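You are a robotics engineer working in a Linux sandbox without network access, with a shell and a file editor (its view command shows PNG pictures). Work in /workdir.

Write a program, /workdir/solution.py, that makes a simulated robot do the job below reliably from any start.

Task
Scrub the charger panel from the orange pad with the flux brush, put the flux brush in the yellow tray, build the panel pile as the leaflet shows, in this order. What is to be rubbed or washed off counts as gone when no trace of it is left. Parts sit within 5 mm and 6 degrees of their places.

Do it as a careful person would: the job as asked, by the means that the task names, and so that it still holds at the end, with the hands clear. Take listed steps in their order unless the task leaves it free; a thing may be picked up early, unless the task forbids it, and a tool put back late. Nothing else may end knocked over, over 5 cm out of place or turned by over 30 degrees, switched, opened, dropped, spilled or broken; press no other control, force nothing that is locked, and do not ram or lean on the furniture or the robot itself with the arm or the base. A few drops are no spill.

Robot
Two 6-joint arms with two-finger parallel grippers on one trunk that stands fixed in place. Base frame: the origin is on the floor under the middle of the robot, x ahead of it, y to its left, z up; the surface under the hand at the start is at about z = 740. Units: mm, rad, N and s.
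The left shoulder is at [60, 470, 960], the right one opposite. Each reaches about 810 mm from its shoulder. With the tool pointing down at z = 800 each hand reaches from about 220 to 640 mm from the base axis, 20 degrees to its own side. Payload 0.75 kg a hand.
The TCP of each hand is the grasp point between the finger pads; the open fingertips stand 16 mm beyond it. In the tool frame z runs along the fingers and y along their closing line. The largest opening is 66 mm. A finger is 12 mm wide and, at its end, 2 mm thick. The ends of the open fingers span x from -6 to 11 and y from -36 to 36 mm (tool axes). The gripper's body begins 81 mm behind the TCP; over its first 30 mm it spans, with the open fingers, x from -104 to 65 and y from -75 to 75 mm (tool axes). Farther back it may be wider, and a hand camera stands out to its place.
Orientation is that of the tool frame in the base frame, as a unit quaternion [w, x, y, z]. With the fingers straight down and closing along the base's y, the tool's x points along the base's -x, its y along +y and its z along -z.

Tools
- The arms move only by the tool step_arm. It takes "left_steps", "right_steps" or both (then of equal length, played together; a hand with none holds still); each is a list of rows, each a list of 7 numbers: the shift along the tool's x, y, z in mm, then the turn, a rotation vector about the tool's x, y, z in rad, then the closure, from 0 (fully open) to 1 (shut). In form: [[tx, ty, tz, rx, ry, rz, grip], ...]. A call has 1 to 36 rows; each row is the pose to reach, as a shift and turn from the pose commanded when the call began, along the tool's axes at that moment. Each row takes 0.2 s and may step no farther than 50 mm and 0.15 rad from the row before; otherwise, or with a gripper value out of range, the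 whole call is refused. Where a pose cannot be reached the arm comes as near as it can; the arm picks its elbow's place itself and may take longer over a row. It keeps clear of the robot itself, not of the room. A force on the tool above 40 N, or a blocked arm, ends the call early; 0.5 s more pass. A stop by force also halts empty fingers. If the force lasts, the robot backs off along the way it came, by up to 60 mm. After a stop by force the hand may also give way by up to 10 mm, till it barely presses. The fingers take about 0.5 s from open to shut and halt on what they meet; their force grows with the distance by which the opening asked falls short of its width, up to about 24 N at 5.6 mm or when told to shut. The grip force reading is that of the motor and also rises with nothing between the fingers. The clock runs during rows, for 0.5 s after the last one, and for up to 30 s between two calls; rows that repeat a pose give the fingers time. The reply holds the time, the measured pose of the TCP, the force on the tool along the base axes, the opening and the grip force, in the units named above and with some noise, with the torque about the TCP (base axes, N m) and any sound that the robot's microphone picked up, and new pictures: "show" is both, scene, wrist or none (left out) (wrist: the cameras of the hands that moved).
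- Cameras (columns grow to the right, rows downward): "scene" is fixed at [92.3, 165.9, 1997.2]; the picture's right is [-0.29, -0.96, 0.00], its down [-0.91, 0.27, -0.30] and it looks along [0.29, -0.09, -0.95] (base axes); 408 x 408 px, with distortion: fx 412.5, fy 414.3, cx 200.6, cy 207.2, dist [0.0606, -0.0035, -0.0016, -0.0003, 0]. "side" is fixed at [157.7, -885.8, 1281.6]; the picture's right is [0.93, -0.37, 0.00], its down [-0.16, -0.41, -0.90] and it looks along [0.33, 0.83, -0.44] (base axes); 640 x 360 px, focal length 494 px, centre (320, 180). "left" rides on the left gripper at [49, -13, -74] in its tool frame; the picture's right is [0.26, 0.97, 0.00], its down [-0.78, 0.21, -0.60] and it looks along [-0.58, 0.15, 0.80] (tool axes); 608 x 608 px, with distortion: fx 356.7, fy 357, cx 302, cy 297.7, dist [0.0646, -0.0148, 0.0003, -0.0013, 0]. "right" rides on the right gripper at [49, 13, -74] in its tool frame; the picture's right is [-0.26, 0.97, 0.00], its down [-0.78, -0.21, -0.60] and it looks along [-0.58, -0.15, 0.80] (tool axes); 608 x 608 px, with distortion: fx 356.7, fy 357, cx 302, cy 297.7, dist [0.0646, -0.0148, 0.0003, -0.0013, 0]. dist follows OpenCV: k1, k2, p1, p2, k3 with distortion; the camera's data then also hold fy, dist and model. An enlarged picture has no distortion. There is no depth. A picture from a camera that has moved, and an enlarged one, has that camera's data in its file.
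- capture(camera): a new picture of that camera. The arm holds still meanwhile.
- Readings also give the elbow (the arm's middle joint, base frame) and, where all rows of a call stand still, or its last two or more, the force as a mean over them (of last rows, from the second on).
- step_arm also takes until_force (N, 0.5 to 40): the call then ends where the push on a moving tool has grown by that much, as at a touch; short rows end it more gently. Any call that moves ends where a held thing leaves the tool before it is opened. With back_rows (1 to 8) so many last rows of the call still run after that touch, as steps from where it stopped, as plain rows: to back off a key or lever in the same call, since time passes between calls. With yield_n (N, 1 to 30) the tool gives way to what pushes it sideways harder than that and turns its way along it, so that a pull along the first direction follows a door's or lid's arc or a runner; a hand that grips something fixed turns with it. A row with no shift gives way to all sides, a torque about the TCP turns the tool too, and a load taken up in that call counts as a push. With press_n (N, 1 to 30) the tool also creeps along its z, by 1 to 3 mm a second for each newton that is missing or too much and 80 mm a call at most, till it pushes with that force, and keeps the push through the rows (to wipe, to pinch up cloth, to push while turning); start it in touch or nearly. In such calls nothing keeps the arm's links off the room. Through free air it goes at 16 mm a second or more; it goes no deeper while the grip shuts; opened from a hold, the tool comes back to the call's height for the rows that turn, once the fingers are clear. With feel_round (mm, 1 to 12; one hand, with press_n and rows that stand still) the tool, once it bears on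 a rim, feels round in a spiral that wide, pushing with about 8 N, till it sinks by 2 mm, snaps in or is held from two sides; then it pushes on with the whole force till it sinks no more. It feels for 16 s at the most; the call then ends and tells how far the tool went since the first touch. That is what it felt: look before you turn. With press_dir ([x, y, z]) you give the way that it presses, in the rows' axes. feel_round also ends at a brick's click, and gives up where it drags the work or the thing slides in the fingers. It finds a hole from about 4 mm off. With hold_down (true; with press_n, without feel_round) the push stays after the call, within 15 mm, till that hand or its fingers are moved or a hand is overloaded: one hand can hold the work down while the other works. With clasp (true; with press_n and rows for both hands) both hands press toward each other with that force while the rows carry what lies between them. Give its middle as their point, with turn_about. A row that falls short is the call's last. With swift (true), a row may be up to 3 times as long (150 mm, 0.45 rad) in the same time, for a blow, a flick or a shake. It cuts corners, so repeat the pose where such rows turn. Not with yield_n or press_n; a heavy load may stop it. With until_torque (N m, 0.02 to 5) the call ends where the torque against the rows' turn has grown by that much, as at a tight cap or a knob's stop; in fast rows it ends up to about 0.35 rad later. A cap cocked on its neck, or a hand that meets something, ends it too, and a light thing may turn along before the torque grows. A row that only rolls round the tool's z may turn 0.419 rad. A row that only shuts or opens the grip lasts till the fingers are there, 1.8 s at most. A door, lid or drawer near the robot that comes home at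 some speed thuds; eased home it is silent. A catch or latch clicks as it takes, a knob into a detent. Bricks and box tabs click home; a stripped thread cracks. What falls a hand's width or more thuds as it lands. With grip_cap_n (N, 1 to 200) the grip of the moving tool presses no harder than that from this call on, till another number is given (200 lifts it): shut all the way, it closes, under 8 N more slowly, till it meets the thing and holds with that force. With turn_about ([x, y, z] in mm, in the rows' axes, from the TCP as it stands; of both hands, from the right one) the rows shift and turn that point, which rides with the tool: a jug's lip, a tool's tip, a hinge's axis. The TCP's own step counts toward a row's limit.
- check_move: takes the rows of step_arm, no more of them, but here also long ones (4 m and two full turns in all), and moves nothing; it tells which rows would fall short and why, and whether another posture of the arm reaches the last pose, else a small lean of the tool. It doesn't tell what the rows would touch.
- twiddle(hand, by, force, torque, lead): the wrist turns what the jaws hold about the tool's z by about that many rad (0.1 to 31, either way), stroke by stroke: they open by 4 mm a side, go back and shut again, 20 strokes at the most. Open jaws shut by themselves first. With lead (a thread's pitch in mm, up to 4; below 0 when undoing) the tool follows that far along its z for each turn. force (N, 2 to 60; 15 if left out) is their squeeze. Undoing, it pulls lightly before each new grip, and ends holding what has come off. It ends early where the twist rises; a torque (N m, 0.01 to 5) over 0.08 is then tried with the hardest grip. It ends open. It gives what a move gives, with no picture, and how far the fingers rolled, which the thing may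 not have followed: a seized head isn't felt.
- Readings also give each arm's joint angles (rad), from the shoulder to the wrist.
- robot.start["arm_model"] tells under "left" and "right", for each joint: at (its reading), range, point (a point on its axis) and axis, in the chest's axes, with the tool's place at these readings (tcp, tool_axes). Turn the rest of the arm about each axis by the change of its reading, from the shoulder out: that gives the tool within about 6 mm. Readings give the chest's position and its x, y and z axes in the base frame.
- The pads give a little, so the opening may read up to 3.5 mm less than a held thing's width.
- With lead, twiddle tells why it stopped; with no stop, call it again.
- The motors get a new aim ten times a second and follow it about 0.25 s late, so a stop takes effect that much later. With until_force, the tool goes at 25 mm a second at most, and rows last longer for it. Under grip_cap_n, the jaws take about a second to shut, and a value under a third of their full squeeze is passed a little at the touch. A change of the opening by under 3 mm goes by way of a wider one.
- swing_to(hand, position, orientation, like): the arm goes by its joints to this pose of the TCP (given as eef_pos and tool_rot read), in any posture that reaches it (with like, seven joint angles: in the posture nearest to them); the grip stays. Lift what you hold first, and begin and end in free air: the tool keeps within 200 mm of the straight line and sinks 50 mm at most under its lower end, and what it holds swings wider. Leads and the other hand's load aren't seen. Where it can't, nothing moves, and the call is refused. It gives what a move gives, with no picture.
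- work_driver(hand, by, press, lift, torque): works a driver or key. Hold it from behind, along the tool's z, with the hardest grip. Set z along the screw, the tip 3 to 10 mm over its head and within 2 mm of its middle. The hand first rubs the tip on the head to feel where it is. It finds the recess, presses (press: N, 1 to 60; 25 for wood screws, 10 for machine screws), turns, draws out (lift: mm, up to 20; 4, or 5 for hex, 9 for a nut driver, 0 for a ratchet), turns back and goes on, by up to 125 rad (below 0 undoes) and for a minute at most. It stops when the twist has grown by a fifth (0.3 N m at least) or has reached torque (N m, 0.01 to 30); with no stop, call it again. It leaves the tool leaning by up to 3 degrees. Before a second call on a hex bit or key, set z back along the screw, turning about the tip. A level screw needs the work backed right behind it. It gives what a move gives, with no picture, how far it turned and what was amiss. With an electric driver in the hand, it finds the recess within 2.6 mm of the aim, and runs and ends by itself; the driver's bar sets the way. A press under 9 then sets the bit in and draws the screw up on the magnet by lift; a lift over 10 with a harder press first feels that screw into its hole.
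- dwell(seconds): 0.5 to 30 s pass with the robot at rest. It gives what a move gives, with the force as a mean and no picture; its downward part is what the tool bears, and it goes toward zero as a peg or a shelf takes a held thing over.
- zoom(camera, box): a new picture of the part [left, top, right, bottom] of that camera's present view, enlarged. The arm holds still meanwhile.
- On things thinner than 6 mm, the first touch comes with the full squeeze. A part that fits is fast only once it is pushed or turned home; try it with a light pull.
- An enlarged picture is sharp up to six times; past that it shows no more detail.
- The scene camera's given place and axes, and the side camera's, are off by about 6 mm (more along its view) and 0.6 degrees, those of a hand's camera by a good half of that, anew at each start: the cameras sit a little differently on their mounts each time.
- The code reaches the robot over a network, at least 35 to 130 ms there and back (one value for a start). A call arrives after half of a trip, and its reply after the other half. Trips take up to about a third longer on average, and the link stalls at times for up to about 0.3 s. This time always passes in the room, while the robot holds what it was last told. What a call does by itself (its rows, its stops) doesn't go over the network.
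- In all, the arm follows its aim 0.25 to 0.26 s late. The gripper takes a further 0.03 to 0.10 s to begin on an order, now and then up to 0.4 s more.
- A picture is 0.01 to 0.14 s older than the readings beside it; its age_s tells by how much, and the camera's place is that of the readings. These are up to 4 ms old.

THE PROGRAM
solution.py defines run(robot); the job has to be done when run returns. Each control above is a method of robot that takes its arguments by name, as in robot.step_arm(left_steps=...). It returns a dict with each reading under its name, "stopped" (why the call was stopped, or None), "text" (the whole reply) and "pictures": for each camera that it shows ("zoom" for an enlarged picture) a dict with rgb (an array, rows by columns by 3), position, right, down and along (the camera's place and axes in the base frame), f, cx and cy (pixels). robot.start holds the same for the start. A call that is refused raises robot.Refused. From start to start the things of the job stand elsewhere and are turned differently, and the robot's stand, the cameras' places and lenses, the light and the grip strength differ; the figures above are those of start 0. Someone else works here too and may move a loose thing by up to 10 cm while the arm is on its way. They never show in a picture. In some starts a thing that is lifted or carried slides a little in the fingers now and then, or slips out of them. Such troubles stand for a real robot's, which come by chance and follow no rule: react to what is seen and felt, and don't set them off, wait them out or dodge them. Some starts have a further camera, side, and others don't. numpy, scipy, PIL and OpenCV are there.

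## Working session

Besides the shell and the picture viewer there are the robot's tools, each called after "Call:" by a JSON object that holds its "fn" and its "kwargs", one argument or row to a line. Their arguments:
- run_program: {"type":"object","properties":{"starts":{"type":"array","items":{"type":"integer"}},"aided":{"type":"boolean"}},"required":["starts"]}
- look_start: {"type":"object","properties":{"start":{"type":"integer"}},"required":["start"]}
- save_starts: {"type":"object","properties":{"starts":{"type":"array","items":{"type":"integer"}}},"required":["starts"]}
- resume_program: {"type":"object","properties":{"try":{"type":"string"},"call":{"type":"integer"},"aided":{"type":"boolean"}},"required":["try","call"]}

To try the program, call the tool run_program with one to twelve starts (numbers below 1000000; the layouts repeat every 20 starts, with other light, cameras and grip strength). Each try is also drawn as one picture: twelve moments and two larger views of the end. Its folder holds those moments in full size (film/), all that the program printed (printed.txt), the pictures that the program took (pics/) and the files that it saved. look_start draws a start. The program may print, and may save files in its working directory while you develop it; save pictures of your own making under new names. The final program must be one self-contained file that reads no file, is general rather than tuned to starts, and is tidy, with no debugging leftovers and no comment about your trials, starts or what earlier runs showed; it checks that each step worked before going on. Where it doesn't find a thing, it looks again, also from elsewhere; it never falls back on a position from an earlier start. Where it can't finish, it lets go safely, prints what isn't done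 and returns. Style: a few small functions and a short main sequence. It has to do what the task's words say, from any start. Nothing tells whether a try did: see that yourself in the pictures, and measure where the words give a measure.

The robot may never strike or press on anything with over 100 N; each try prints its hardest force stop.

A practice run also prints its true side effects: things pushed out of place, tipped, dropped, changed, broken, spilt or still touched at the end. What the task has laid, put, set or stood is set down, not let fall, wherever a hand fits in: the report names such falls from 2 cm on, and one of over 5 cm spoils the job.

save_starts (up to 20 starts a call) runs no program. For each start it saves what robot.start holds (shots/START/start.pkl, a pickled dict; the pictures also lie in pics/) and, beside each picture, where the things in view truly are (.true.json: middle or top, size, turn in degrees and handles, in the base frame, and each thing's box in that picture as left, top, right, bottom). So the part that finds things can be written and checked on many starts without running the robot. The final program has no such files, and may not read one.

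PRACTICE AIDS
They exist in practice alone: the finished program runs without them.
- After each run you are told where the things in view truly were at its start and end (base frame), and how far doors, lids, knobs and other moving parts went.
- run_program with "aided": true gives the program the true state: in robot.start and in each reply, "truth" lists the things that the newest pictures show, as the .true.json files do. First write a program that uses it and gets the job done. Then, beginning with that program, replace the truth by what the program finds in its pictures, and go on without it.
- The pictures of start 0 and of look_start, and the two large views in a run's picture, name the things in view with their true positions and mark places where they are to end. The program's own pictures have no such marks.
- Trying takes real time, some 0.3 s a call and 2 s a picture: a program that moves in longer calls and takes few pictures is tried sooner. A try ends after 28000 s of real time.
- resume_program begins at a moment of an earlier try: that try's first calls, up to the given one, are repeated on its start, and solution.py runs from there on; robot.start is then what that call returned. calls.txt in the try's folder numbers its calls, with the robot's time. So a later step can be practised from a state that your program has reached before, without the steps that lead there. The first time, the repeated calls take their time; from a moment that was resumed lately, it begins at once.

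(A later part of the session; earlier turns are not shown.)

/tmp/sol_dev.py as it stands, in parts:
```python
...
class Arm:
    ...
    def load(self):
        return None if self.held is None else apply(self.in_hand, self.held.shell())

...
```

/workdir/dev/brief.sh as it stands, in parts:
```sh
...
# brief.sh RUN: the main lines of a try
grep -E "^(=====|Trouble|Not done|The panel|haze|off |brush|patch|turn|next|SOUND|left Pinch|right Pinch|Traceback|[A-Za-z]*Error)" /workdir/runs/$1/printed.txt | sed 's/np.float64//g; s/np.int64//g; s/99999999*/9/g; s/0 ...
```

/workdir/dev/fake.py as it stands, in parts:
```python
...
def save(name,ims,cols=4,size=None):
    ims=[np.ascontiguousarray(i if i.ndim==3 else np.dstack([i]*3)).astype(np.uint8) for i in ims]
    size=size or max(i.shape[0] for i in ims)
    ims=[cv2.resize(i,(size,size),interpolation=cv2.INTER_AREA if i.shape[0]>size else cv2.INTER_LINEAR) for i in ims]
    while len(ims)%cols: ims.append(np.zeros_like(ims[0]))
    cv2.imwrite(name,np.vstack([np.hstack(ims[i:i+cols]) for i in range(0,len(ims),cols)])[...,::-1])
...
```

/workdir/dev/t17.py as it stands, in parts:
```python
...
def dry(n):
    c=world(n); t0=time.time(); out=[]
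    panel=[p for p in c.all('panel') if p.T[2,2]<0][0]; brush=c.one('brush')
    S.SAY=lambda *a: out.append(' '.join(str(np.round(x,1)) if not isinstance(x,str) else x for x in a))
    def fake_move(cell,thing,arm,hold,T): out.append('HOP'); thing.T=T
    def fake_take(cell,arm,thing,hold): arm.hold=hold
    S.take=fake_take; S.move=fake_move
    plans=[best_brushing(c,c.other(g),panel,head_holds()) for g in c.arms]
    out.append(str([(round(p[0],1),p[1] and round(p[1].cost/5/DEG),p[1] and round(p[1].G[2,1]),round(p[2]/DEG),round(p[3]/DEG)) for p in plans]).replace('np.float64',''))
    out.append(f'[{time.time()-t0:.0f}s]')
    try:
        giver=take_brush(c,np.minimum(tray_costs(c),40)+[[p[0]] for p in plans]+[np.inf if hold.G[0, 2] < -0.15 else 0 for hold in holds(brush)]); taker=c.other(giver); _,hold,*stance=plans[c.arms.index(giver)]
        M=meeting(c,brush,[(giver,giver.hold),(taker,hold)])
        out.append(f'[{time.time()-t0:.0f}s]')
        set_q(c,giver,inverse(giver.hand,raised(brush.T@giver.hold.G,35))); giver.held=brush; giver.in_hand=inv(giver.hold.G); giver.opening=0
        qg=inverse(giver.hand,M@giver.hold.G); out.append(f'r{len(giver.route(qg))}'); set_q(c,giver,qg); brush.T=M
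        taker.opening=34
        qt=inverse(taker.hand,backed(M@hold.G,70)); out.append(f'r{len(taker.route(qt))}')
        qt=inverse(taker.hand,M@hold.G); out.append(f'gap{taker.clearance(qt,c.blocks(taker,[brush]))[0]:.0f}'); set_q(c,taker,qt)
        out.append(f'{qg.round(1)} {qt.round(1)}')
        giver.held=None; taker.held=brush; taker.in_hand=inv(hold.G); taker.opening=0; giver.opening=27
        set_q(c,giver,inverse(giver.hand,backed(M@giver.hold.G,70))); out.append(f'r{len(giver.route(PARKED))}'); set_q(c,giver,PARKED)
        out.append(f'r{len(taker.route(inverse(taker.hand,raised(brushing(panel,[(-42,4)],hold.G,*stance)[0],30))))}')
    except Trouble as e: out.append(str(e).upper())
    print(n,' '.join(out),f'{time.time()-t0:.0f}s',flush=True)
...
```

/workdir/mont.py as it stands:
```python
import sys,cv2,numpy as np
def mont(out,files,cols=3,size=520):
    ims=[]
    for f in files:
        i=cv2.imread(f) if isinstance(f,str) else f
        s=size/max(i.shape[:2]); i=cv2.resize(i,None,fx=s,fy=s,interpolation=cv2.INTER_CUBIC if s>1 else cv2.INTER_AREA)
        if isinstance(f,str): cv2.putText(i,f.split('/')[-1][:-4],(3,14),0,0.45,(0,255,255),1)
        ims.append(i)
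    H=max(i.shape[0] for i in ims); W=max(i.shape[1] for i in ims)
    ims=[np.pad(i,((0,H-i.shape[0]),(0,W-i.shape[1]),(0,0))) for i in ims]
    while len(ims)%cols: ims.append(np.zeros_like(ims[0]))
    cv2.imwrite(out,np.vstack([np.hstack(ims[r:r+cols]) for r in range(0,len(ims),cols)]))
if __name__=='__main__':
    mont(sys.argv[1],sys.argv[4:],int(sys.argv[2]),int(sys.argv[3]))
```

```bash
cd /workdir && for s in 28 29 30 31; do grep -n "DROP\|not found" runs/046_start$s/printed.txt | tail -7 | head -3; done; sed -n '/DROP 3/,/not found/p' runs/046_start28/printed.txt | cut -c1-110 | head -70; cat dev/t33.py
```

```text
130:DROP 3 panel [581. 158. 848.] t 370.7
189:The panel was not found again.
252:The panel was not found again.
115:DROP 2 panel [418. 209. 839.] t 291.5
135:DROP 3 panel [554.  33. 850.] t 329.1
194:The panel was not found again.
236:DROP 3 panel [ 412. -156.  926.] t 587.7
252:DROP 4 panel [478.  49. 887.] t 626.1
309:The panel was not found again.
137:DROP 2 panel [567.   9. 858.] t 387.9
196:The panel was not found again.
259:The panel was not found again.
DROP 3 panel [581. 158. 848.] t 370.7
Trouble: dropped on purpose.
look 72 carrier 39/46 [-0.  -0.3  0.  -0.   0.   0. ]
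look 73 holder 61/68 [ 0.2  0.2 -0.   0.   0.  -0. ]
look 74 tray 27/27 [ 0.  0. -0.  0.  0. -0.]
look 75 pad 28/28 [-0. -0. -0. -0.  0.  0.]
look 76 panel 59/59 [ 0. -0. -0.  0. -0.  0.]
look 77 panel 5/79 [-2.1 -5.4 -1.4 -0.8 -0.6  3.3]
look 78 panel 79/79 [-0. -0.  0.  0.  0. -0.]
look 79 panel 79/79 [ 0. -0.  0.  0. -0.  0.]
look 80 brush 44/44 [-0. -0. -0.  0. -0. -0.]
look 81 panel 0/59 [0. 0. 0. 0. 0. 0.]
look 82 panel 6/59 [0. 0. 0. 0. 0. 0.]
fallen 0.11 [494.12  83.42 789.6 ] 149.36553683306275 749.045103834011
look 83 panel 1/59 [0. 0. 0. 0. 0. 0.]
look 84 panel 1/59 [0. 0. 0. 0. 0. 0.]
fallen 0.07 [559.2   67.3  790.36] 155.5888608381277 741.000172706454
look 85 panel 0/0 [0. 0. 0. 0. 0. 0.]
look 86 panel 1/59 [0. 0. 0. 0. 0. 0.]
fallen -0.03 [552.05 524.52 762.69] 178.9099686741586 743.3732252814277
look 87 panel 5/79 [0. 0. 0. 0. 0. 0.]
look 88 panel 11/79 [0. 0. 0. 0. 0. 0.]
fallen 0.15 [515.37 167.33 823.8 ] 49.5532603142704 755.0820693742631
look 89 panel 3/68 [0. 0. 0. 0. 0. 0.]
look 90 panel 18/79 [0. 0. 0. 0. 0. 0.]
fallen 0.14 [ 529.5  -337.68  724.89] 33.212716976963414 695.525447292114
look 91 panel 8/74 [0. 0. 0. 0. 0. 0.]
look 92 panel 16/79 [0. 0. 0. 0. 0. 0.]
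fallen 0.17 [ 605.21 -300.14  719.83] 11.512403316976348 703.395605117962
look 93 panel 0/0 [0. 0. 0. 0. 0. 0.]
look 94 panel 7/59 [0. 0. 0. 0. 0. 0.]
fallen 0.0 [529.16 516.53 790.45] 125.04091679800106 743.2924989044179
look 95 panel 0/59 [0. 0. 0. 0. 0. 0.]
look 96 panel 5/59 [0. 0. 0. 0. 0. 0.]
fallen 0.13 [494.24  87.73 790.47] 146.42433353196648 744.1761455692548
look 97 panel 0/59 [0. 0. 0. 0. 0. 0.]
look 98 panel 7/59 [0. 0. 0. 0. 0. 0.]
fallen 0.15 [491.08  96.49 789.37] 145.738788463046 730.3457961306937
look 99 panel 1/59 [0. 0. 0. 0. 0. 0.]
look 100 panel 0/59 [0. 0. 0. 0. 0. 0.]
fallen 0.02 [886.69 -72.49 771.42] 146.3937785017991 706.6194684733559
look 101 panel 1/59 [0. 0. 0. 0. 0. 0.]
look 102 panel 2/59 [0. 0. 0. 0. 0. 0.]
fallen 0.05 [893.79  48.24 770.63] 140.94005574696712 710.050472999785
look 103 panel 2/59 [0. 0. 0. 0. 0. 0.]
look 104 panel 2/59 [0. 0. 0. 0. 0. 0.]
fallen 0.05 [788.96  79.28 766.37] 145.36172290797373 726.570788594048
look 105 panel 4/72 [0. 0. 0. 0. 0. 0.]
look 106 panel 21/79 [0. 0. 0. 0. 0. 0.]
fallen 0.2 [ 538.06 -339.8   711.88] 32.46822834226281 681.8815917478701
look 107 panel 8/74 [0. 0. 0. 0. 0. 0.]
look 108 panel 18/79 [0. 0. 0. 0. 0. 0.]
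fallen 0.21 [ 582.99 -291.82  792.67] 25.15076933027313 762.358306088333
look 109 panel 3/58 [0. 0. 0. 0. 0. 0.]
look 110 panel 6/59 [0. 0. 0. 0. 0. 0.]
fallen 0.15 [564.91  38.76 788.65] 144.25816009732006 747.2114010491064
look 111 panel 1/59 [0. 0. 0. 0. 0. 0.]
look 112 panel 2/59 [0. 0. 0. 0. 0. 0.]
fallen 0.04 [911.63  54.29 763.12] 165.8442688104507 726.0739790138715
The panel was not found again.
import sys,time,glob,json; sys.path.insert(0,'/workdir/dev')
from world import *
ims=[]
for run,n in (('045_start24',4),('045_start25',5),('045_start23',3)):
    cell=load_state(Still(n),f'/workdir/runs/{run}/state1.pkl')
    views=[]
    for f in sorted(glob.glob(f'/workdir/runs/{run}/pics/*_zoom.json')):
        d=json.load(open(f))
        if d['f']<600:
            d['rgb']=cv2.imread(f[:-4]+'png')[...,::-1].copy(); views.append(View.of(d,cell.scene_camera(cell.scene_error)))
    print(run,len(views))
    v=views[-1] if n!=3 else views[1]; ch=v.changed_since(cell.first_view)
    ims+=[v.rgb,np.where(ch.hidden[...,None]>0,np.uint8(TEAL),ch.rgb)]
    t=time.time(); g=sorted(loose_candidates(cell,ch,cell.one('brush'),[]),key=lambda g:-g[0])
    for s,th in g[:5]: print('  ',round(s,2),th[0].T[:3,3].round(),round(yaw_of(th[0].T)/DEG),th[0].T[2,2])
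    print(time.time()-t)
save('/tmp/a.png',ims,cols=2,size=500)
```

```bash
cd /workdir && python - <<'E'
import cv2,glob,numpy as np
ims=[]
for s in (26,27,28,29,30,31):
    f=sorted(glob.glob(f'runs/046_start{s}/film/*'))
    print(s,len(f),f[-3:])
E
```

```text
26 12 ['runs/046_start26/film/09_231s.png', 'runs/046_start26/film/10_259s.png', 'runs/046_start26/film/11_298s.png']
27 12 ['runs/046_start27/film/09_615s.png', 'runs/046_start27/film/10_734s.png', 'runs/046_start27/film/11_824s.png']
28 12 ['runs/046_start28/film/09_835s.png', 'runs/046_start28/film/10_982s.png', 'runs/046_start28/film/11_1146s.png']
29 12 ['runs/046_start29/film/09_761s.png', 'runs/046_start29/film/10_850s.png', 'runs/046_start29/film/11_946s.png']
30 12 ['runs/046_start30/film/09_915s.png', 'runs/046_start30/film/10_1134s.png', 'runs/046_start30/film/11_1265s.png']
31 12 ['runs/046_start31/film/09_925s.png', 'runs/046_start31/film/10_1094s.png', 'runs/046_start31/film/11_1224s.png']
```

```bash
cd /workdir && cat dev/world.py | head -60; cat > dev/t34.py <<'E'
import sys,time,glob,json; sys.path.insert(0,'/workdir/dev')
from world import *
ims=[]
for s in (26,27,28,29,30,31):
    run=f'046_start{s}'
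    fs=[f for f in sorted(glob.glob(f'/workdir/runs/{run}/pics/*_zoom.json')) if json.load(open(f))['f']<600]
    print(run,len(fs),fs[-1][-20:])
    ims.append(cv2.imread(fs[-1][:-4]+'png')[...,::-1].copy())
save('/tmp/a.png',ims,cols=3,size=620)
E
cd dev && python t34.py
```

```text
import sys, json, glob
sys.path.insert(0,'/workdir/dev')
from fake import *
class Still:
    class Refused(Exception): pass
    def __init__(s,n):
        s.start=pickle.load(open(f'/workdir/shots/{n}/start.pkl','rb'))
def set_q(cell,arm,q):
    cell.reply[f'{arm.hand}_joint angles']=np.insert(q-arm.errors[:6],2,0); arm.sent=q
def world(n):
    r=Still(n); cell=Cell(r); cell.reply=dict(r.start)
    for a in cell.arms: set_q(cell,a,PARKED)
    seen=[]
    for f in glob.glob(f'/workdir/shots/{n}/pics/*.true.json'):
        for t in json.load(open(f))['things']:
            if 'centre' in t and not any(u['name']==t['name'] and u['centre']==t['centre'] for u in seen): seen.append(t)
    def T(t,z=BENCH): return flat(*t['centre'][:2],t['yaw']*DEG,z)
    for t in seen:
        nm=t['name']
        if nm=='charger panel': cell.things.append(Thing('panel',T(t) if t['tilt']<90 else T(t)@raised(PARTS_DOWN,PAD)))
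        if nm=='panel carrier': cell.things.append(Thing('carrier',T(t)))
        if nm=='flux brush': cell.things.append(Thing('brush',T(t)@ON_ITS_SIDE))
        if nm=='yellow tray': cell.things.append(Thing('tray',T(t)))
        if nm=='orange pad': cell.things.append(Thing('pad',T(t)))
        if nm=='leaflet': cell.things.append(Thing('leaflet',T(t)@LEANING))
        if nm=='cardboard cover': cell.things+=place(RACK,flat(*t['centre'][:2],(t['yaw']-90)*DEG)@pose((40,0,0)))
    if not cell.all('pad'):
        p=[t for t in cell.all('panel') if t.T[2,2]<0][0]; cell.things.append(Thing('pad',flat(*p.T[:2,3],yaw_of(p.T))))
    middle=np.mean([t.T[:2,3] for t in cell.all('panel','carrier')],axis=0)
    if not cell.all('tray'): cell.things.append(Thing('tray',flat(middle[0]+60,middle[1]-470,-90*DEG)))
    if not cell.all('leaflet'): cell.things.append(Thing('leaflet',flat(middle[0]+275,middle[1]-60,-90*DEG)@LEANING))
    cell.scene_view=lambda points: View.of(cell.scene,camera_pose(cell.scene))
    find_furniture(cell)
    cell.area = cv2.convexHull(np.float32(np.vstack([apply(t.T, t.shell())[:, :2] for t in cell.but(cell.all('leaflet'))])))
    return cell
if __name__=='__main__':
    for n in range(20):
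        c=world(n)
        print(n,' '.join(f"{t.kind[:2]}{'v' if t.kind=='panel' and t.T[2,2]<0 else ''}({t.T[0,3]:.0f},{t.T[1,3]:.0f},{yaw_of(t.T)/DEG:.0f})" for k in ('carrier','panel','brush','holder') for t in c.all(k)))
046_start26 4 6/pics/152_zoom.json
046_start27 13 7/pics/546_zoom.json
046_start28 15 8/pics/557_zoom.json
046_start29 13 9/pics/482_zoom.json
046_start30 13 0/pics/682_zoom.json
046_start31 13 1/pics/590_zoom.json
```

View /tmp/a.png

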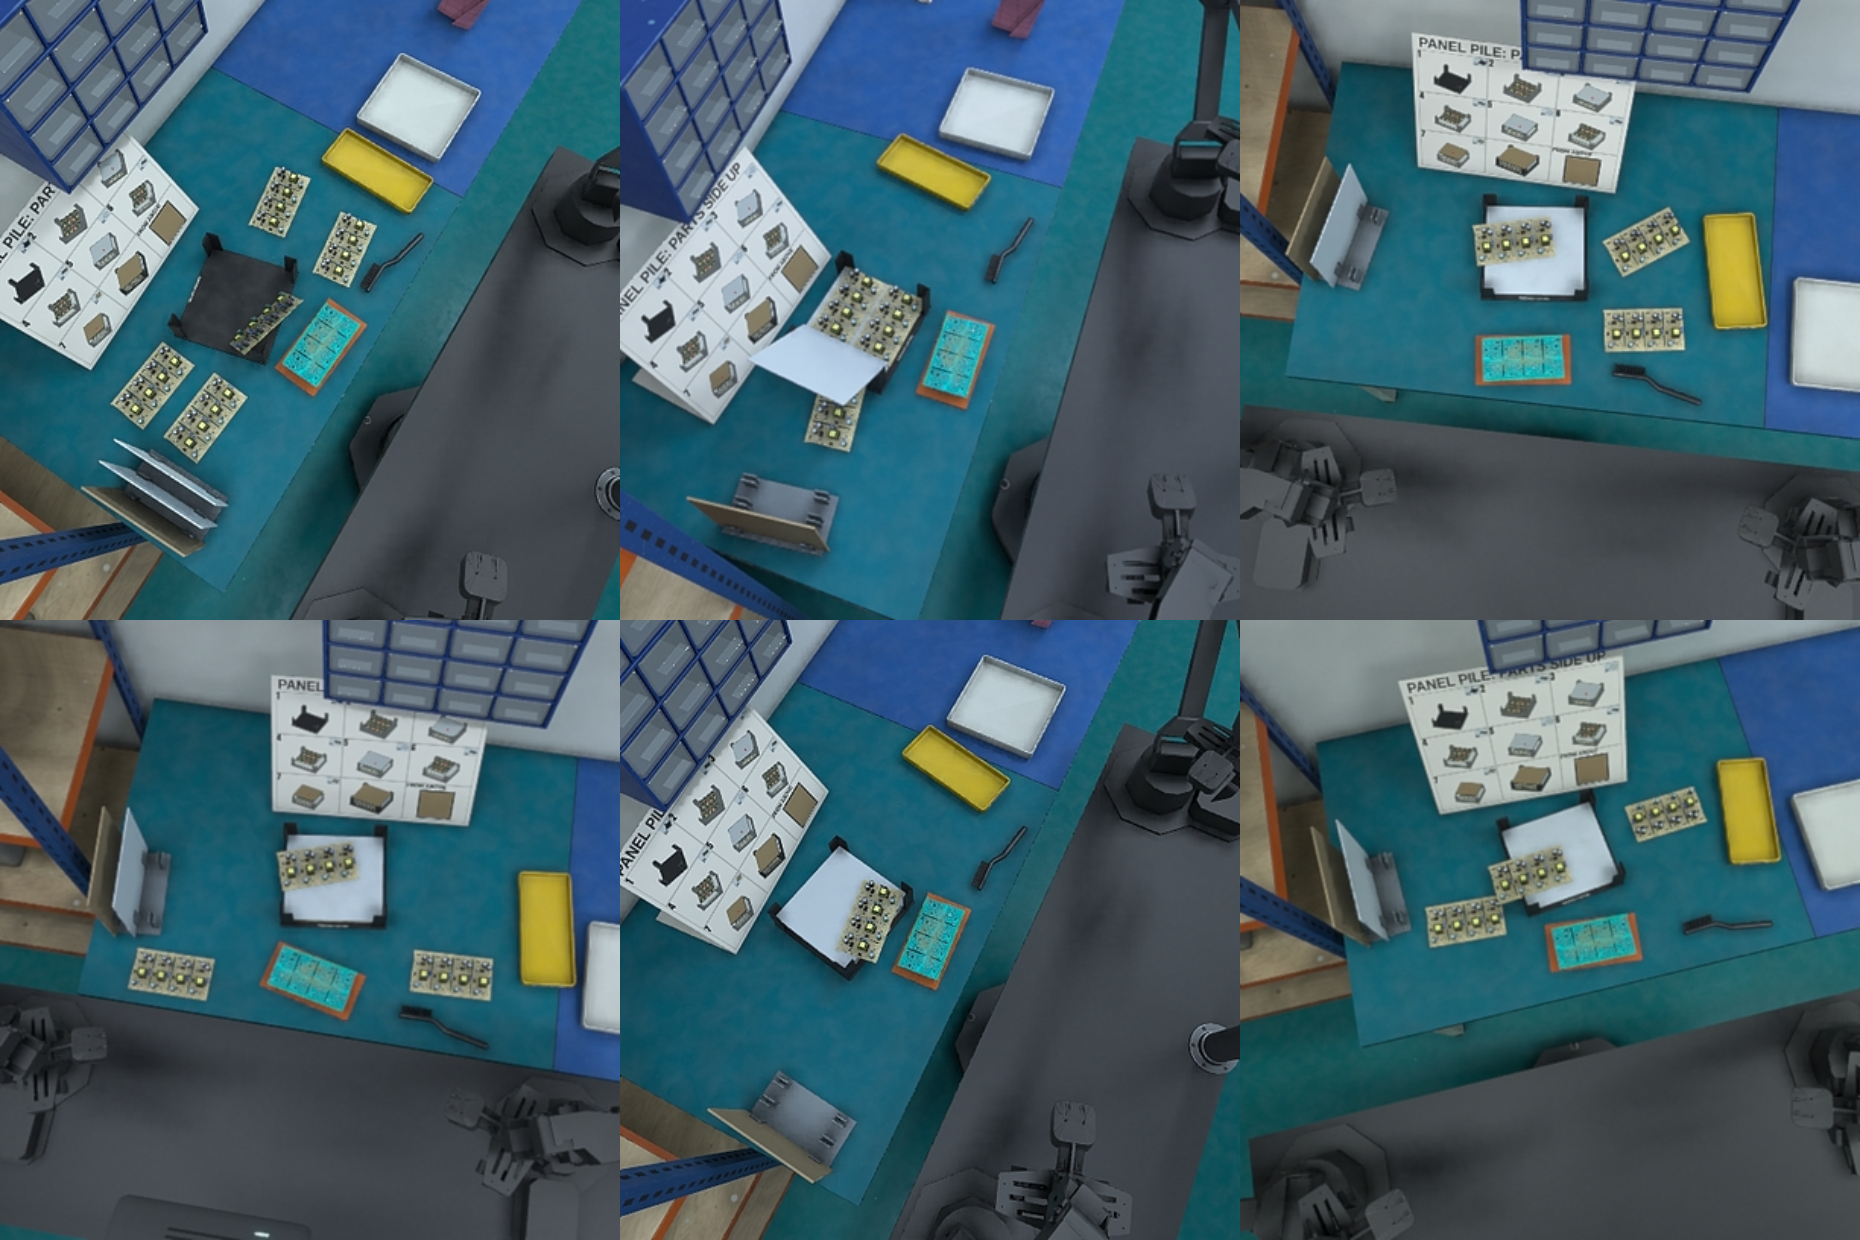

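```bash
cd /workdir && sed -n '/DROP 3/,/look 170 /p' runs/046_start27/printed.txt | sed 's/np.float64//g; s/np.int64//g; s/  */ /g' | cut -c1-210 | grep -v "tray\|brush\|pad \|holder" | head -150
```

```text
DROP 3 panel [615. 1. 824.] t 477.1
Trouble: dropped on purpose.
look 97 carrier 28/29 [ 0. 0. 0. -0. -0. 0.]
look 101 panel 59/59 [-0. -0. 0. -0. -0. -0.]
look 102 panel 56/79 [-18.3 -29.7 8.3 -1.9 2.9 6.2]
look 103 panel 79/79 [-0. -0. 0. 0. 0. -0.]
look 104 panel 78/79 [-0.1 0.2 -0. -0. 0. 0. ]
look 106 panel 4/59 [0. 0. 0. 0. 0. 0.]
look 107 panel 10/59 [0. 0. 0. 0. 0. 0.]
fallen 0.08 [595.56 50.12 786.83] 158.89651698353944 743.4403313678104
look 108 panel 19/71 [0. 0. 0. 0. 0. 0.]
look 109 panel 21/79 [0. 0. 0. 0. 0. 0.]
fallen 0.42 [528.95 -87.93 721.96] 7.594253093761164 713.8047657666524
look 110 panel 55/79 [0. 0. 0. 0. 0. 0.]
look 111 panel 75/79 [0. 0. 0. 0. 0. 0.]
fallen 0.79 [618.72 -1.46 758.54] 0.598779487546936 757.592942363166
FOUND panel fallen [618.7 -1.4 767.3] 1 true ([607.0, -2.0, 775.0], 0) look 111
next move [618.7 -1.5 758.5 -0. -0. -1.6] ['right', 18, '']
look 112 panel 54/58 [-0.8 1.4 8.4 -0.2 -0. -0. ]
look 113 panel 36/39 [ 0.5 0. -1.7 0.4 0. 0.2]
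landed t=533 off [ 2. 1. 1.9 0.6 -0.5 -0.2] F [9.2, 9.7, 3.8]
 then t=533 off [ 2. 1. 1.9 0.6 -0.5 -0.2] F [9.2, 9.7, 3.8]
width 22.4
look 114 panel 11/19 [ 3.3 1.6 2. 0.5 -0.5 -0.7]
look 115 panel 11/19 [ 3.3 1.6 1.9 0.5 -0.4 -0.8]
look 116 carrier 26/27 [-0.1 0.1 0. 0. 0. -0. ]
look 117 panel 12/19 [ 3. 2. 1.8 0.6 0.1 -0.6]
look 118 panel 66/66 [-1.5 2.1 0. 0. -0. -0.2]
look 119 panel 66/66 [-0.1 -0.6 -0. 0. -0. -0.2]
over goal t=548 off [ 0.3 -0.8 -1.4 -0.3 0.1 -0.2] F [-12.8, -12.7, 2.3]
landed t=549 off [ 0.3 -1. 0.1 -0.2 -0. -0.2] F [-4.8, -2.8, 5.3]
 then t=549 off [ 0.3 -1. 0.1 -0.2 -0. -0.2] F [-4.8, -2.8, 5.3]
look 120 carrier 36/36 [ 0.1 0.1 0. -0. -0. 0. ]
off carrier [-0. -0. 0. -0. 0. -0.]
look 121 panel 79/79 [ 0.8 -3.1 -0. 0. -0. -0.2]
off panel [ 3.23 46.51 26.2 -0. 0. -0.22]
look 122 panel 79/79 [ 0.1 -0.1 -0. 0. -0. 0. ]
off panel [ -1.21 -46.71 26.2 -0. 0. -0.08]
 TRUE carrier [560.0, -7.0, 778.0] -88.0 [('char', [-3.4, 46.1, 15.0], 0.0, 0), ('char', [2.6, 45.9, 35.0], 0.0, 0), ('sepa', [-1.0, 1.0, 25.0], 180.0, 0), ('char', [-2.6, -46.9, 35.0], 0.0, 0), ('char', [-0.6,
next move [615.1 -3. 766.2 -0. -0. -1.5] ['right', 18, '']
look 123 panel 59/61 [ 1.7 -1.3 0.5 -0.6 -0.3 -0.2]
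look 124 panel 36/38 [-0.1 0.5 -0.4 0.2 0.1 0.3]
landed t=572 off [ 0.6 -0.9 1.2 0. -0. -0.2] F [-15.4, -14.1, 5.6]
 then t=572 off [ 0.6 -0.9 1.2 0. -0. -0.2] F [-15.4, -14.1, 5.6]
width 22.7
look 125 panel 12/19 [0.2 1.2 1.1 0.7 0.1 0.6]
look 126 carrier 26/27 [-0.2 0.1 0. 0. 0. -0.1]
look 127 panel 13/19 [ 0.3 -0.1 -0.1 -0.4 -0. -0.5]
look 128 panel 66/66 [-1.8 1.8 -0. 0. -0. -0.2]
look 129 panel 66/66 [ 0. -0.3 0. -0. -0. -0. ]
over goal t=590 off [0.1 0.7 0.8 0.2 0.2 0.1] F [9.2, 9.6, -2.4]
landed t=591 off [ 0.1 0.5 1.3 -0.1 -0.1 0.3] F [-1.8, -0.6, 4.3]
 then t=591 off [ 0.1 0.5 1.3 -0.1 -0.1 0.3] F [-1.8, -0.6, 4.3]
look 130 carrier 36/36 [ 0. 0. 0. -0. -0. 0.]
off carrier [-0. -0. 0. 0. -0. -0.]
look 131 panel 79/79 [-0.4 -0.9 -0. 0. -0. 0.2]
off panel [ 0.95 45.58 26.2 -0. 0. 0.18]
look 132 panel 79/79 [ 0.1 0. -0. 0. -0. -0. ]
off panel [ -1.21 -46.65 26.2 -0. 0. -0.09]
 TRUE carrier [560.0, -7.0, 778.0] -88.0 [('char', [-3.4, 47.1, 15.0], 0.0, 0), ('char', [-0.4, 45.0, 35.0], 0.0, 0), ('sepa', [-1.0, 1.0, 25.0], 180.0, 0), ('char', [-2.6, -46.9, 35.0], 0.0, 0), ('char', [-0.6
===== step 4 t=600.7 calls=357 cpu=170 wall=02:26:27
left Pinch(point=(0, 93, 0), inward=(0, -1, 0), span=172, sink=2, angle=(0.0), side=-1) 14.999999999999998 22.0
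look 133 separator 9/9 [ 2.1 -1.5 0.1 0.5 0.1 0.5]
at sheet t=612 off [-1.5 -0.3 -0.1 0.1 0.4 0.3] F [24.9, -4.8, 1.3]
width 1.5
look 134 carrier 21/21 [-0.2 0.1 0. 0. 0. -0. ]
look 135 separator 32/32 [ 3.6 1.8 -1.1 0.3 -0.8 1.3]
above t=626 off [-0.4 -0.1 -0.2 -0.1 0.1 0. ] F [-0.1, 0.8, 4.3]
down t=627 off [ 0.5 1.1 -0.7 0. 0. 0.1] F [-6.5, 11.9, 4.6]
down t=629 off [ 0.4 0.8 -0.3 0.1 0.1 -0. ] F [-5.9, 14.8, 6.4]
low t=632 off [ 0.1 -0.5 -1.1 -0.1 -0.1 -0.3] F [-0.2, -1.4, -7.8]
snap 136
free t=633 off [ 0.1 1.5 -1.7 0. 0.3 0. ] F [8.7, -17.6, -8.8]
look 137 carrier 24/25 [-0.2 0.1 0. 0. 0. -0.1]
off carrier [-0. 0. -0. -0. 0. 0.]
look 138 separator 28/32 [ 1.4 0.8 -0. -0. 0. -0. ]
off separator [ -0.64 1.64 45.4 180. 0.07 0. ]
 TRUE carrier [560.0, -7.0, 778.0] -88.0 [('char', [-3.4, 47.1, 15.0], 0.0, 0), ('char', [-0.4, 45.0, 35.0], 0.0, 0), ('sepa', [-1.0, 1.0, 25.0], 180.0, 0), ('char', [-2.6, -46.9, 35.0], 0.0, 0), ('sepa', [-2.0
===== step 5 t=639.8 calls=381 cpu=172 wall=02:27:18
next move [508. 209.8 740. -0. -0. -1.6] ['left', 18, '']
look 139 panel 68/68 [ 0.6 0.3 -0.4 -0.2 -0.4 -0.1]
look 140 panel 35/35 [-0.5 0.5 -0.6 0.1 0.2 0.1]
landed t=655 off [-1.6 -0.1 0.4 -0.2 0.4 0.1] F [-6.5, 3.6, 7.1]
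 then t=655 off [-1.6 -0.1 0.4 -0.2 0.4 0.1] F [-6.5, 3.6, 7.1]
width 22.9
look 141 panel 27/27 [ 0.2 1. -0.2 -0. -0.3 -0.4]
DROP 4 panel [556. 174. 849.] t 662.9
Trouble: dropped on purpose.
look 142 carrier 18/25 [0. 0.1 0. 0. 0. 0. ]
look 146 panel 59/59 [ 0. 0. 0. -0. -0. 0.]
look 147 panel 5/79 [-3.7 -4.8 0.6 0.3 -0.5 -1.7]
look 149 panel 48/79 [0. 0. 0. 0. 0. 0.]
look 150 panel 74/79 [0. 0. 0. 0. 0. 0.]
fallen 0.82 [555.73 166.85 756.09] 9.511743194434873 742.7960275377346
FOUND panel fallen [555.7 168.3 764.8] 10 true ([549.0, 164.0, 763.0], 10) look 150
next move [555.7 166.8 756.1 -0.1 -0.1 -1.5] ['left', 10, '']
look 151 panel 73/75 [ 0.8 -2.5 -2.8 -0.2 -0.2 0.2]
look 152 panel 7/35 [ 2. 0.6 5.3 -4.9 1.1 -2.8]
look 153 panel 36/37 [12.9 -2.6 0.7 0.2 2.5 7.3]
Trouble: the panel is not where it was.
look 154 carrier 4/21 [ 7.9 6. 0. -0. 0. 4.2]
look 158 panel 59/59 [-0. -0. 0. -0. -0. 0.]
look 159 panel 45/79 [14.7 -0.1 3.5 -1.4 1.9 5.9]
look 161 panel 9/79 [0. 0. 0. 0. 0. 0.]
look 162 panel 16/79 [0. 0. 0. 0. 0. 0.]
fallen 0.27 [821.04 185.52 711.04] 50.738783896439635 655.7916061622102
look 163 panel 3/59 [0. 0. 0. 0. 0. 0.]
look 164 panel 2/59 [0. 0. 0. 0. 0. 0.]
fallen 0.21 [637.4 125.88 761.28] 147.80918291889122 723.4430448138484
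look 165 panel 72/79 [0. 0. 0. 0. 0. 0.]
FOUND panel flat [537.3 -10.2 795.2] 0 true ([533.0, -24.0, 775.0], 0) look 165
look 166 carrier 4/25 [ 6.1 12.2 -0. 0. -0. 3.1]
look 167 carrier 11/26 [0. 0. 0. 0. 0. 0.]
look 168 carrier 14/26 [0. 0. 0. 0. 0. 0.]
FOUND carrier flat [595.1 -3.9 778. ] 0 true ([586.0, -9.0, 778.0], 0) look 168
next move [537.3 -10.2 786.4 0. 0. -1.7] ['left', 10, '']
look 169 panel 6/68 [ 3.7 -0.1 -1.4 0.2 -0.2 -0.6]
look 170 panel 15/38 [ -0.1 -45.9 -18.3 1.1 -0.7 0.1]
```

```bash
cd /workdir && r=runs/046_start27; python mont.py /tmp/a.png 3 600 $r/look150.jpg $r/look151.jpg $r/look152.jpg $r/look153.jpg $r/look154.jpg $r/look159.jpg; awk '$1>660 && $1<700' $r/log.txt | sed 's/  */ /g' | cut -c1-220 | head -30
```

```text
660.5 step_arm left n=6 pos=[532.6, 226.3, 872.0] q=[0.628, 0.447, 0.0, 1.778, -0.972, 0.511, -1.71] F=[-9.2, 8.2, 0.6] w=22.9 []
661.7 step_arm left n=2 pos=[533.4, 226.3, 872.4] q=[0.628, 0.447, 0.0, 1.778, -0.981, 0.513, -1.7] F=[-6.0, 4.2, 3.1] w=36.9 []
662.9 step_arm left n=2 pos=[533.0, 226.0, 872.0] q=[0.628, 0.449, 0.0, 1.778, -0.972, 0.513, -1.703] F=[-7.7, 5.0, 1.1] w=0.0 []
664.0 step_arm left n=2 pos=[533.3, 226.0, 872.3] q=[0.628, 0.449, 0.0, 1.777, -0.976, 0.513, -1.705] F=[-5.0, 3.7, 2.7] w=8.2 []
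666.0 step_arm left n=7 pos=[509.4, 228.1, 899.4] q=[0.661, 0.344, 0.0, 1.845, -0.934, 0.559, -1.728] F=[10.6, -6.8, -6.2] w=8.2 []
670.8 step_arm left n=21 pos=[22.3, 339.9, 1048.1] q=[1.848, -0.831, 0.0, 2.265, 0.003, 1.609, 0.627] F=[-0.3, -6.1, 3.5] w=8.2 []
692.4 step_arm left n=17 pos=[498.3, 198.7, 857.2] q=[0.639, 0.424, 0.0, 1.803, -0.532, 0.44, 1.175] F=[-8.1, 6.8, 3.6] w=33.8 []
694.5 step_arm left n=5 pos=[538.6, 184.1, 796.3] q=[0.611, 0.653, 0.0, 1.641, -0.606, 0.361, 1.232] F=[-12.9, 9.6, 8.7] w=33.8 []
695.5 step_arm left n=2 pos=[538.9, 184.3, 795.9] q=[0.611, 0.654, 0.0, 1.641, -0.614, 0.361, 1.239] F=[-14.2, 9.8, 10.5] w=33.8 []
696.4 step_arm left n=2 pos=[538.5, 185.2, 791.7] q=[0.611, 0.663, 0.0, 1.639, -0.621, 0.361, 1.262] F=[-15.8, 11.4, 7.1] w=33.9 []
699.2 step_arm left n=2 pos=[538.3, 184.9, 791.8] q=[0.611, 0.663, 0.0, 1.637, -0.618, 0.363, 1.255] F=[-2.5, 2.8, -1.1] w=41.4 []
```

View /tmp/a.png

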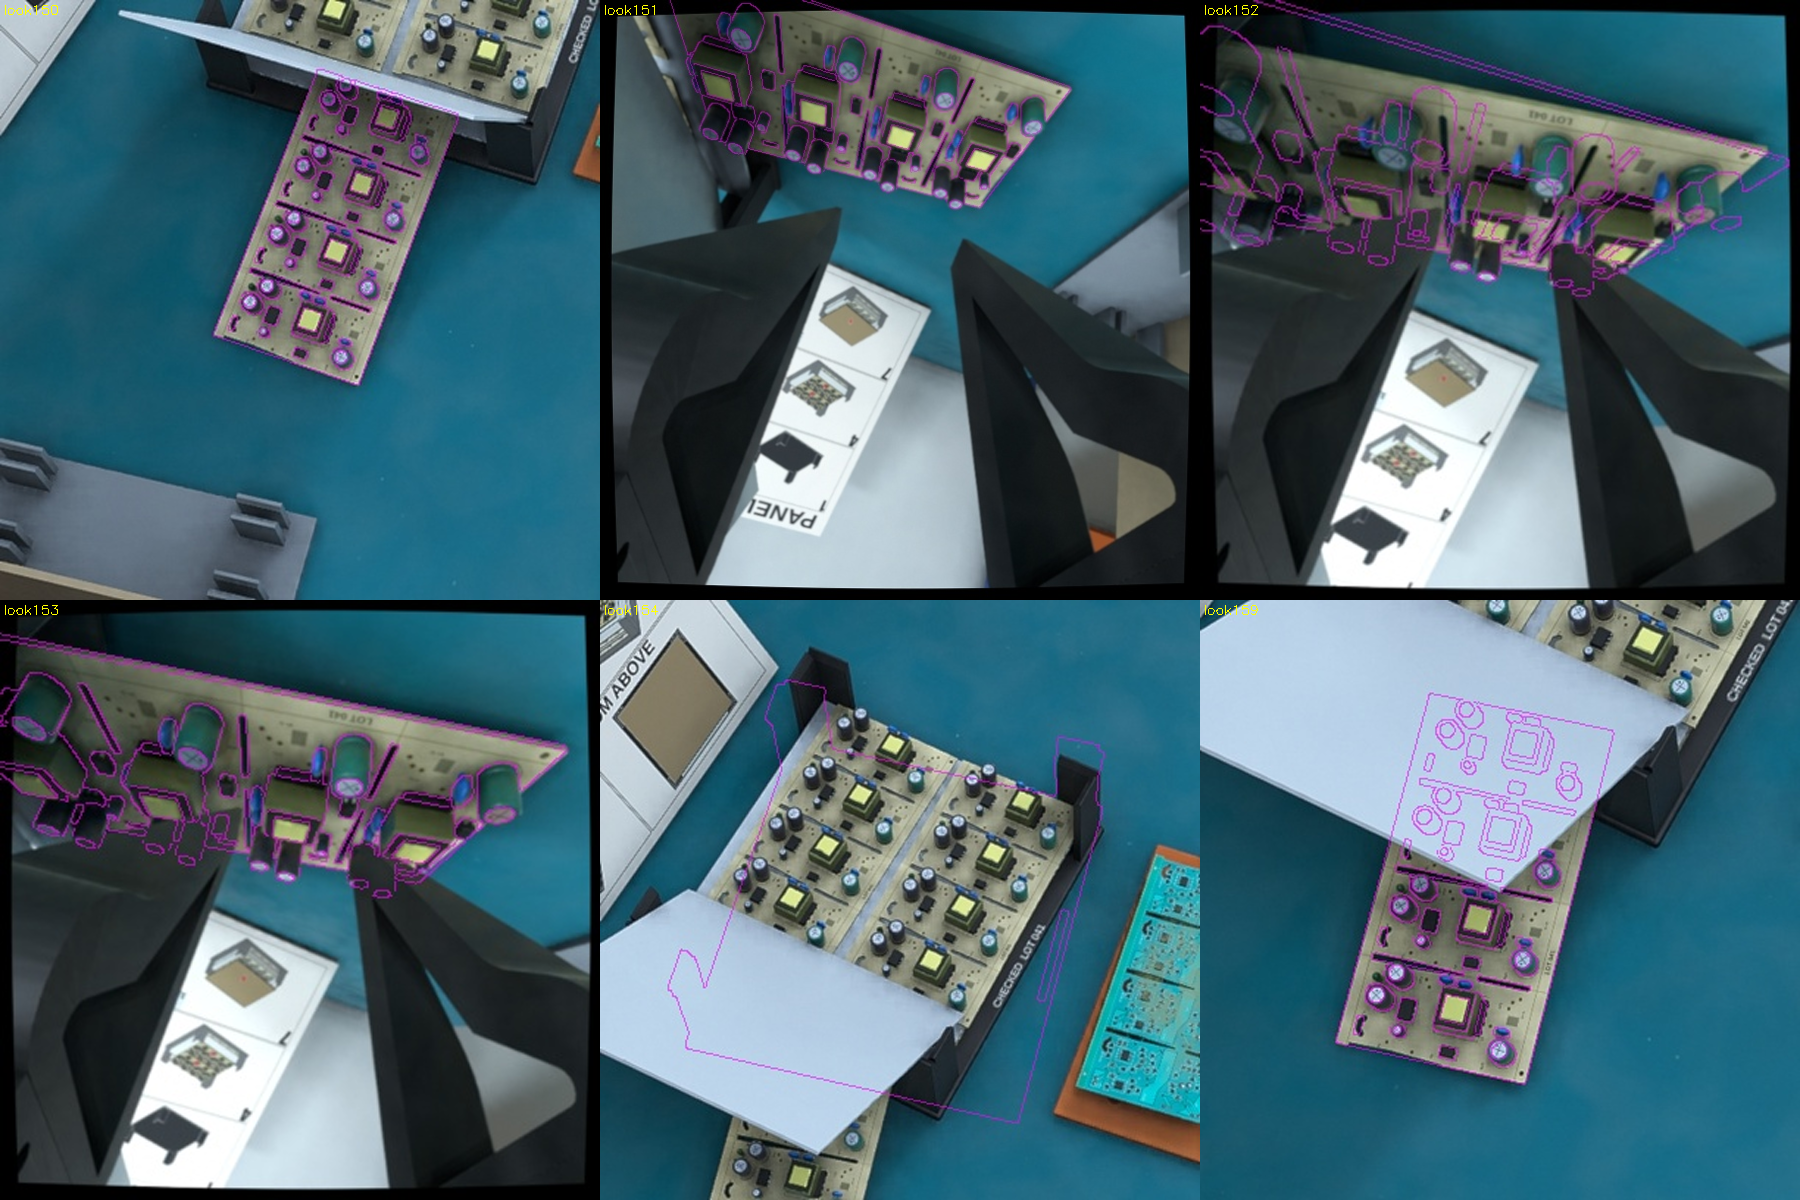

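```bash
cd /workdir && for f in $(grep -l "left the tool\|slipped out" runs/*/log.txt runs/*/printed.txt 2>/dev/null | sed 's,/[a-z]*.txt,,' | sort -u); do echo "== $f $(grep -c '^DROP' $f/printed.txt)"; grep -n "left the tool" $f/log.txt | sed 's/  */ /g' | cut -c1-100 | head -3; grep -B4 "left the tool\|slipped out" $f/printed.txt | grep -v "^look" | sed 's/  */ /g' | cut -c1-140 | head -5; done 2>/dev/null | head -90
```

```text
== runs/034_start50 0
114:363.1 step_arm left n=8 pos=[425.6, 287.2, 796.5] q=[0.625, 0.356, 0.0, 2.234, -1.353, 0.344, -1
landed t=360 off [ 0.4 -0.3 0.5 0.1 -0.3 -0.2] F [-3.7, 3.3, 7.4]
 then t=360 off [ 0.4 -0.3 0.5 0.1 -0.3 -0.2] F [-3.7, 3.3, 7.4]
width 22.6
Trouble: the left arm stopped: stopped in row 8 (left hand): the held thing left the tool; the commanded pose is now the measured one.
== runs/035_start29 0
259:656.0 step_arm left n=19 pos=[218.1, 240.8, 971.8] q=[0.702, -0.675, 0.0, 2.766, 1.278, 0.393, 1
landed t=650 off [ 1.4 -0.3 0.4 0.2 -0.2 0.3] F [-1.4, 1.2, 4.7]
 then t=650 off [ 1.4 -0.3 0.4 0.2 -0.2 0.3] F [-1.4, 1.2, 4.7]
width 15.6
Trouble: the left arm stopped: stopped in row 8 (left hand): the held thing left the tool; the commanded pose is now the measured one.
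== runs/035_start41 0
landed t=742 off [-1. -0.1 -0. 0.3 0.1 -0.2] F [-5.0, -4.7, 6.4]
 then t=742 off [-1. -0.1 -0. 0.3 0.1 -0.2] F [-5.0, -4.7, 6.4]
width 22.9
Trouble: the panel has slipped out of the fingers.
== runs/037_start54 0
220:559.7 step_arm right n=20 pos=[501.3, -149.7, 944.1] q=[0.799, 0.347, 0.0, 1.723, -0.984, 0.593,
landed t=552 off [-0. -0.5 -0. 0.3 -0.1 -0.3] F [-3.2, -5.4, 6.0]
 then t=552 off [-0. -0.5 -0. 0.3 -0.1 -0.3] F [-3.2, -5.4, 6.0]
width 22.7
Trouble: the right arm stopped: stopped in row 12 (right hand): the held thing left the tool; the commanded pose is now the measured one.
== runs/043_start56 0
337:831.6 step_arm left n=19 pos=[467.1, 12.7, 952.8] q=[0.806, 0.702, 0.0, 0.913, 0.126, 1.152, 1.7
landed t=824 off [-0.8 0.3 1.4 -0.1 0.1 0.1] F [-8.1, 10.8, 5.4]
 then t=824 off [-0.8 0.3 1.4 -0.1 0.1 0.1] F [-8.1, 10.8, 5.4]
width 22.8
Trouble: the left arm stopped: stopped in row 13 (left hand): the held thing left the tool; the commanded pose is now the measured one.
== runs/046_start30 4
57:179.3 step_arm left n=7 pos=[598.4, 280.2, 796.2] q=[0.412, 1.033, 0.0, 0.775, -0.213, 1.389, -1.
landed t=176 off [-1.9 0.8 -2.4 0.4 0.7 0.1] F [-18.9, 7.7, 2.8]
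 then t=176 off [-1.9 0.8 -2.4 0.4 0.7 0.1] F [-18.9, 7.7, 2.8]
width 15.6
Trouble: the left arm stopped: stopped in row 7 (left hand): the held thing left the tool; the commanded pose is now the measured one.
```

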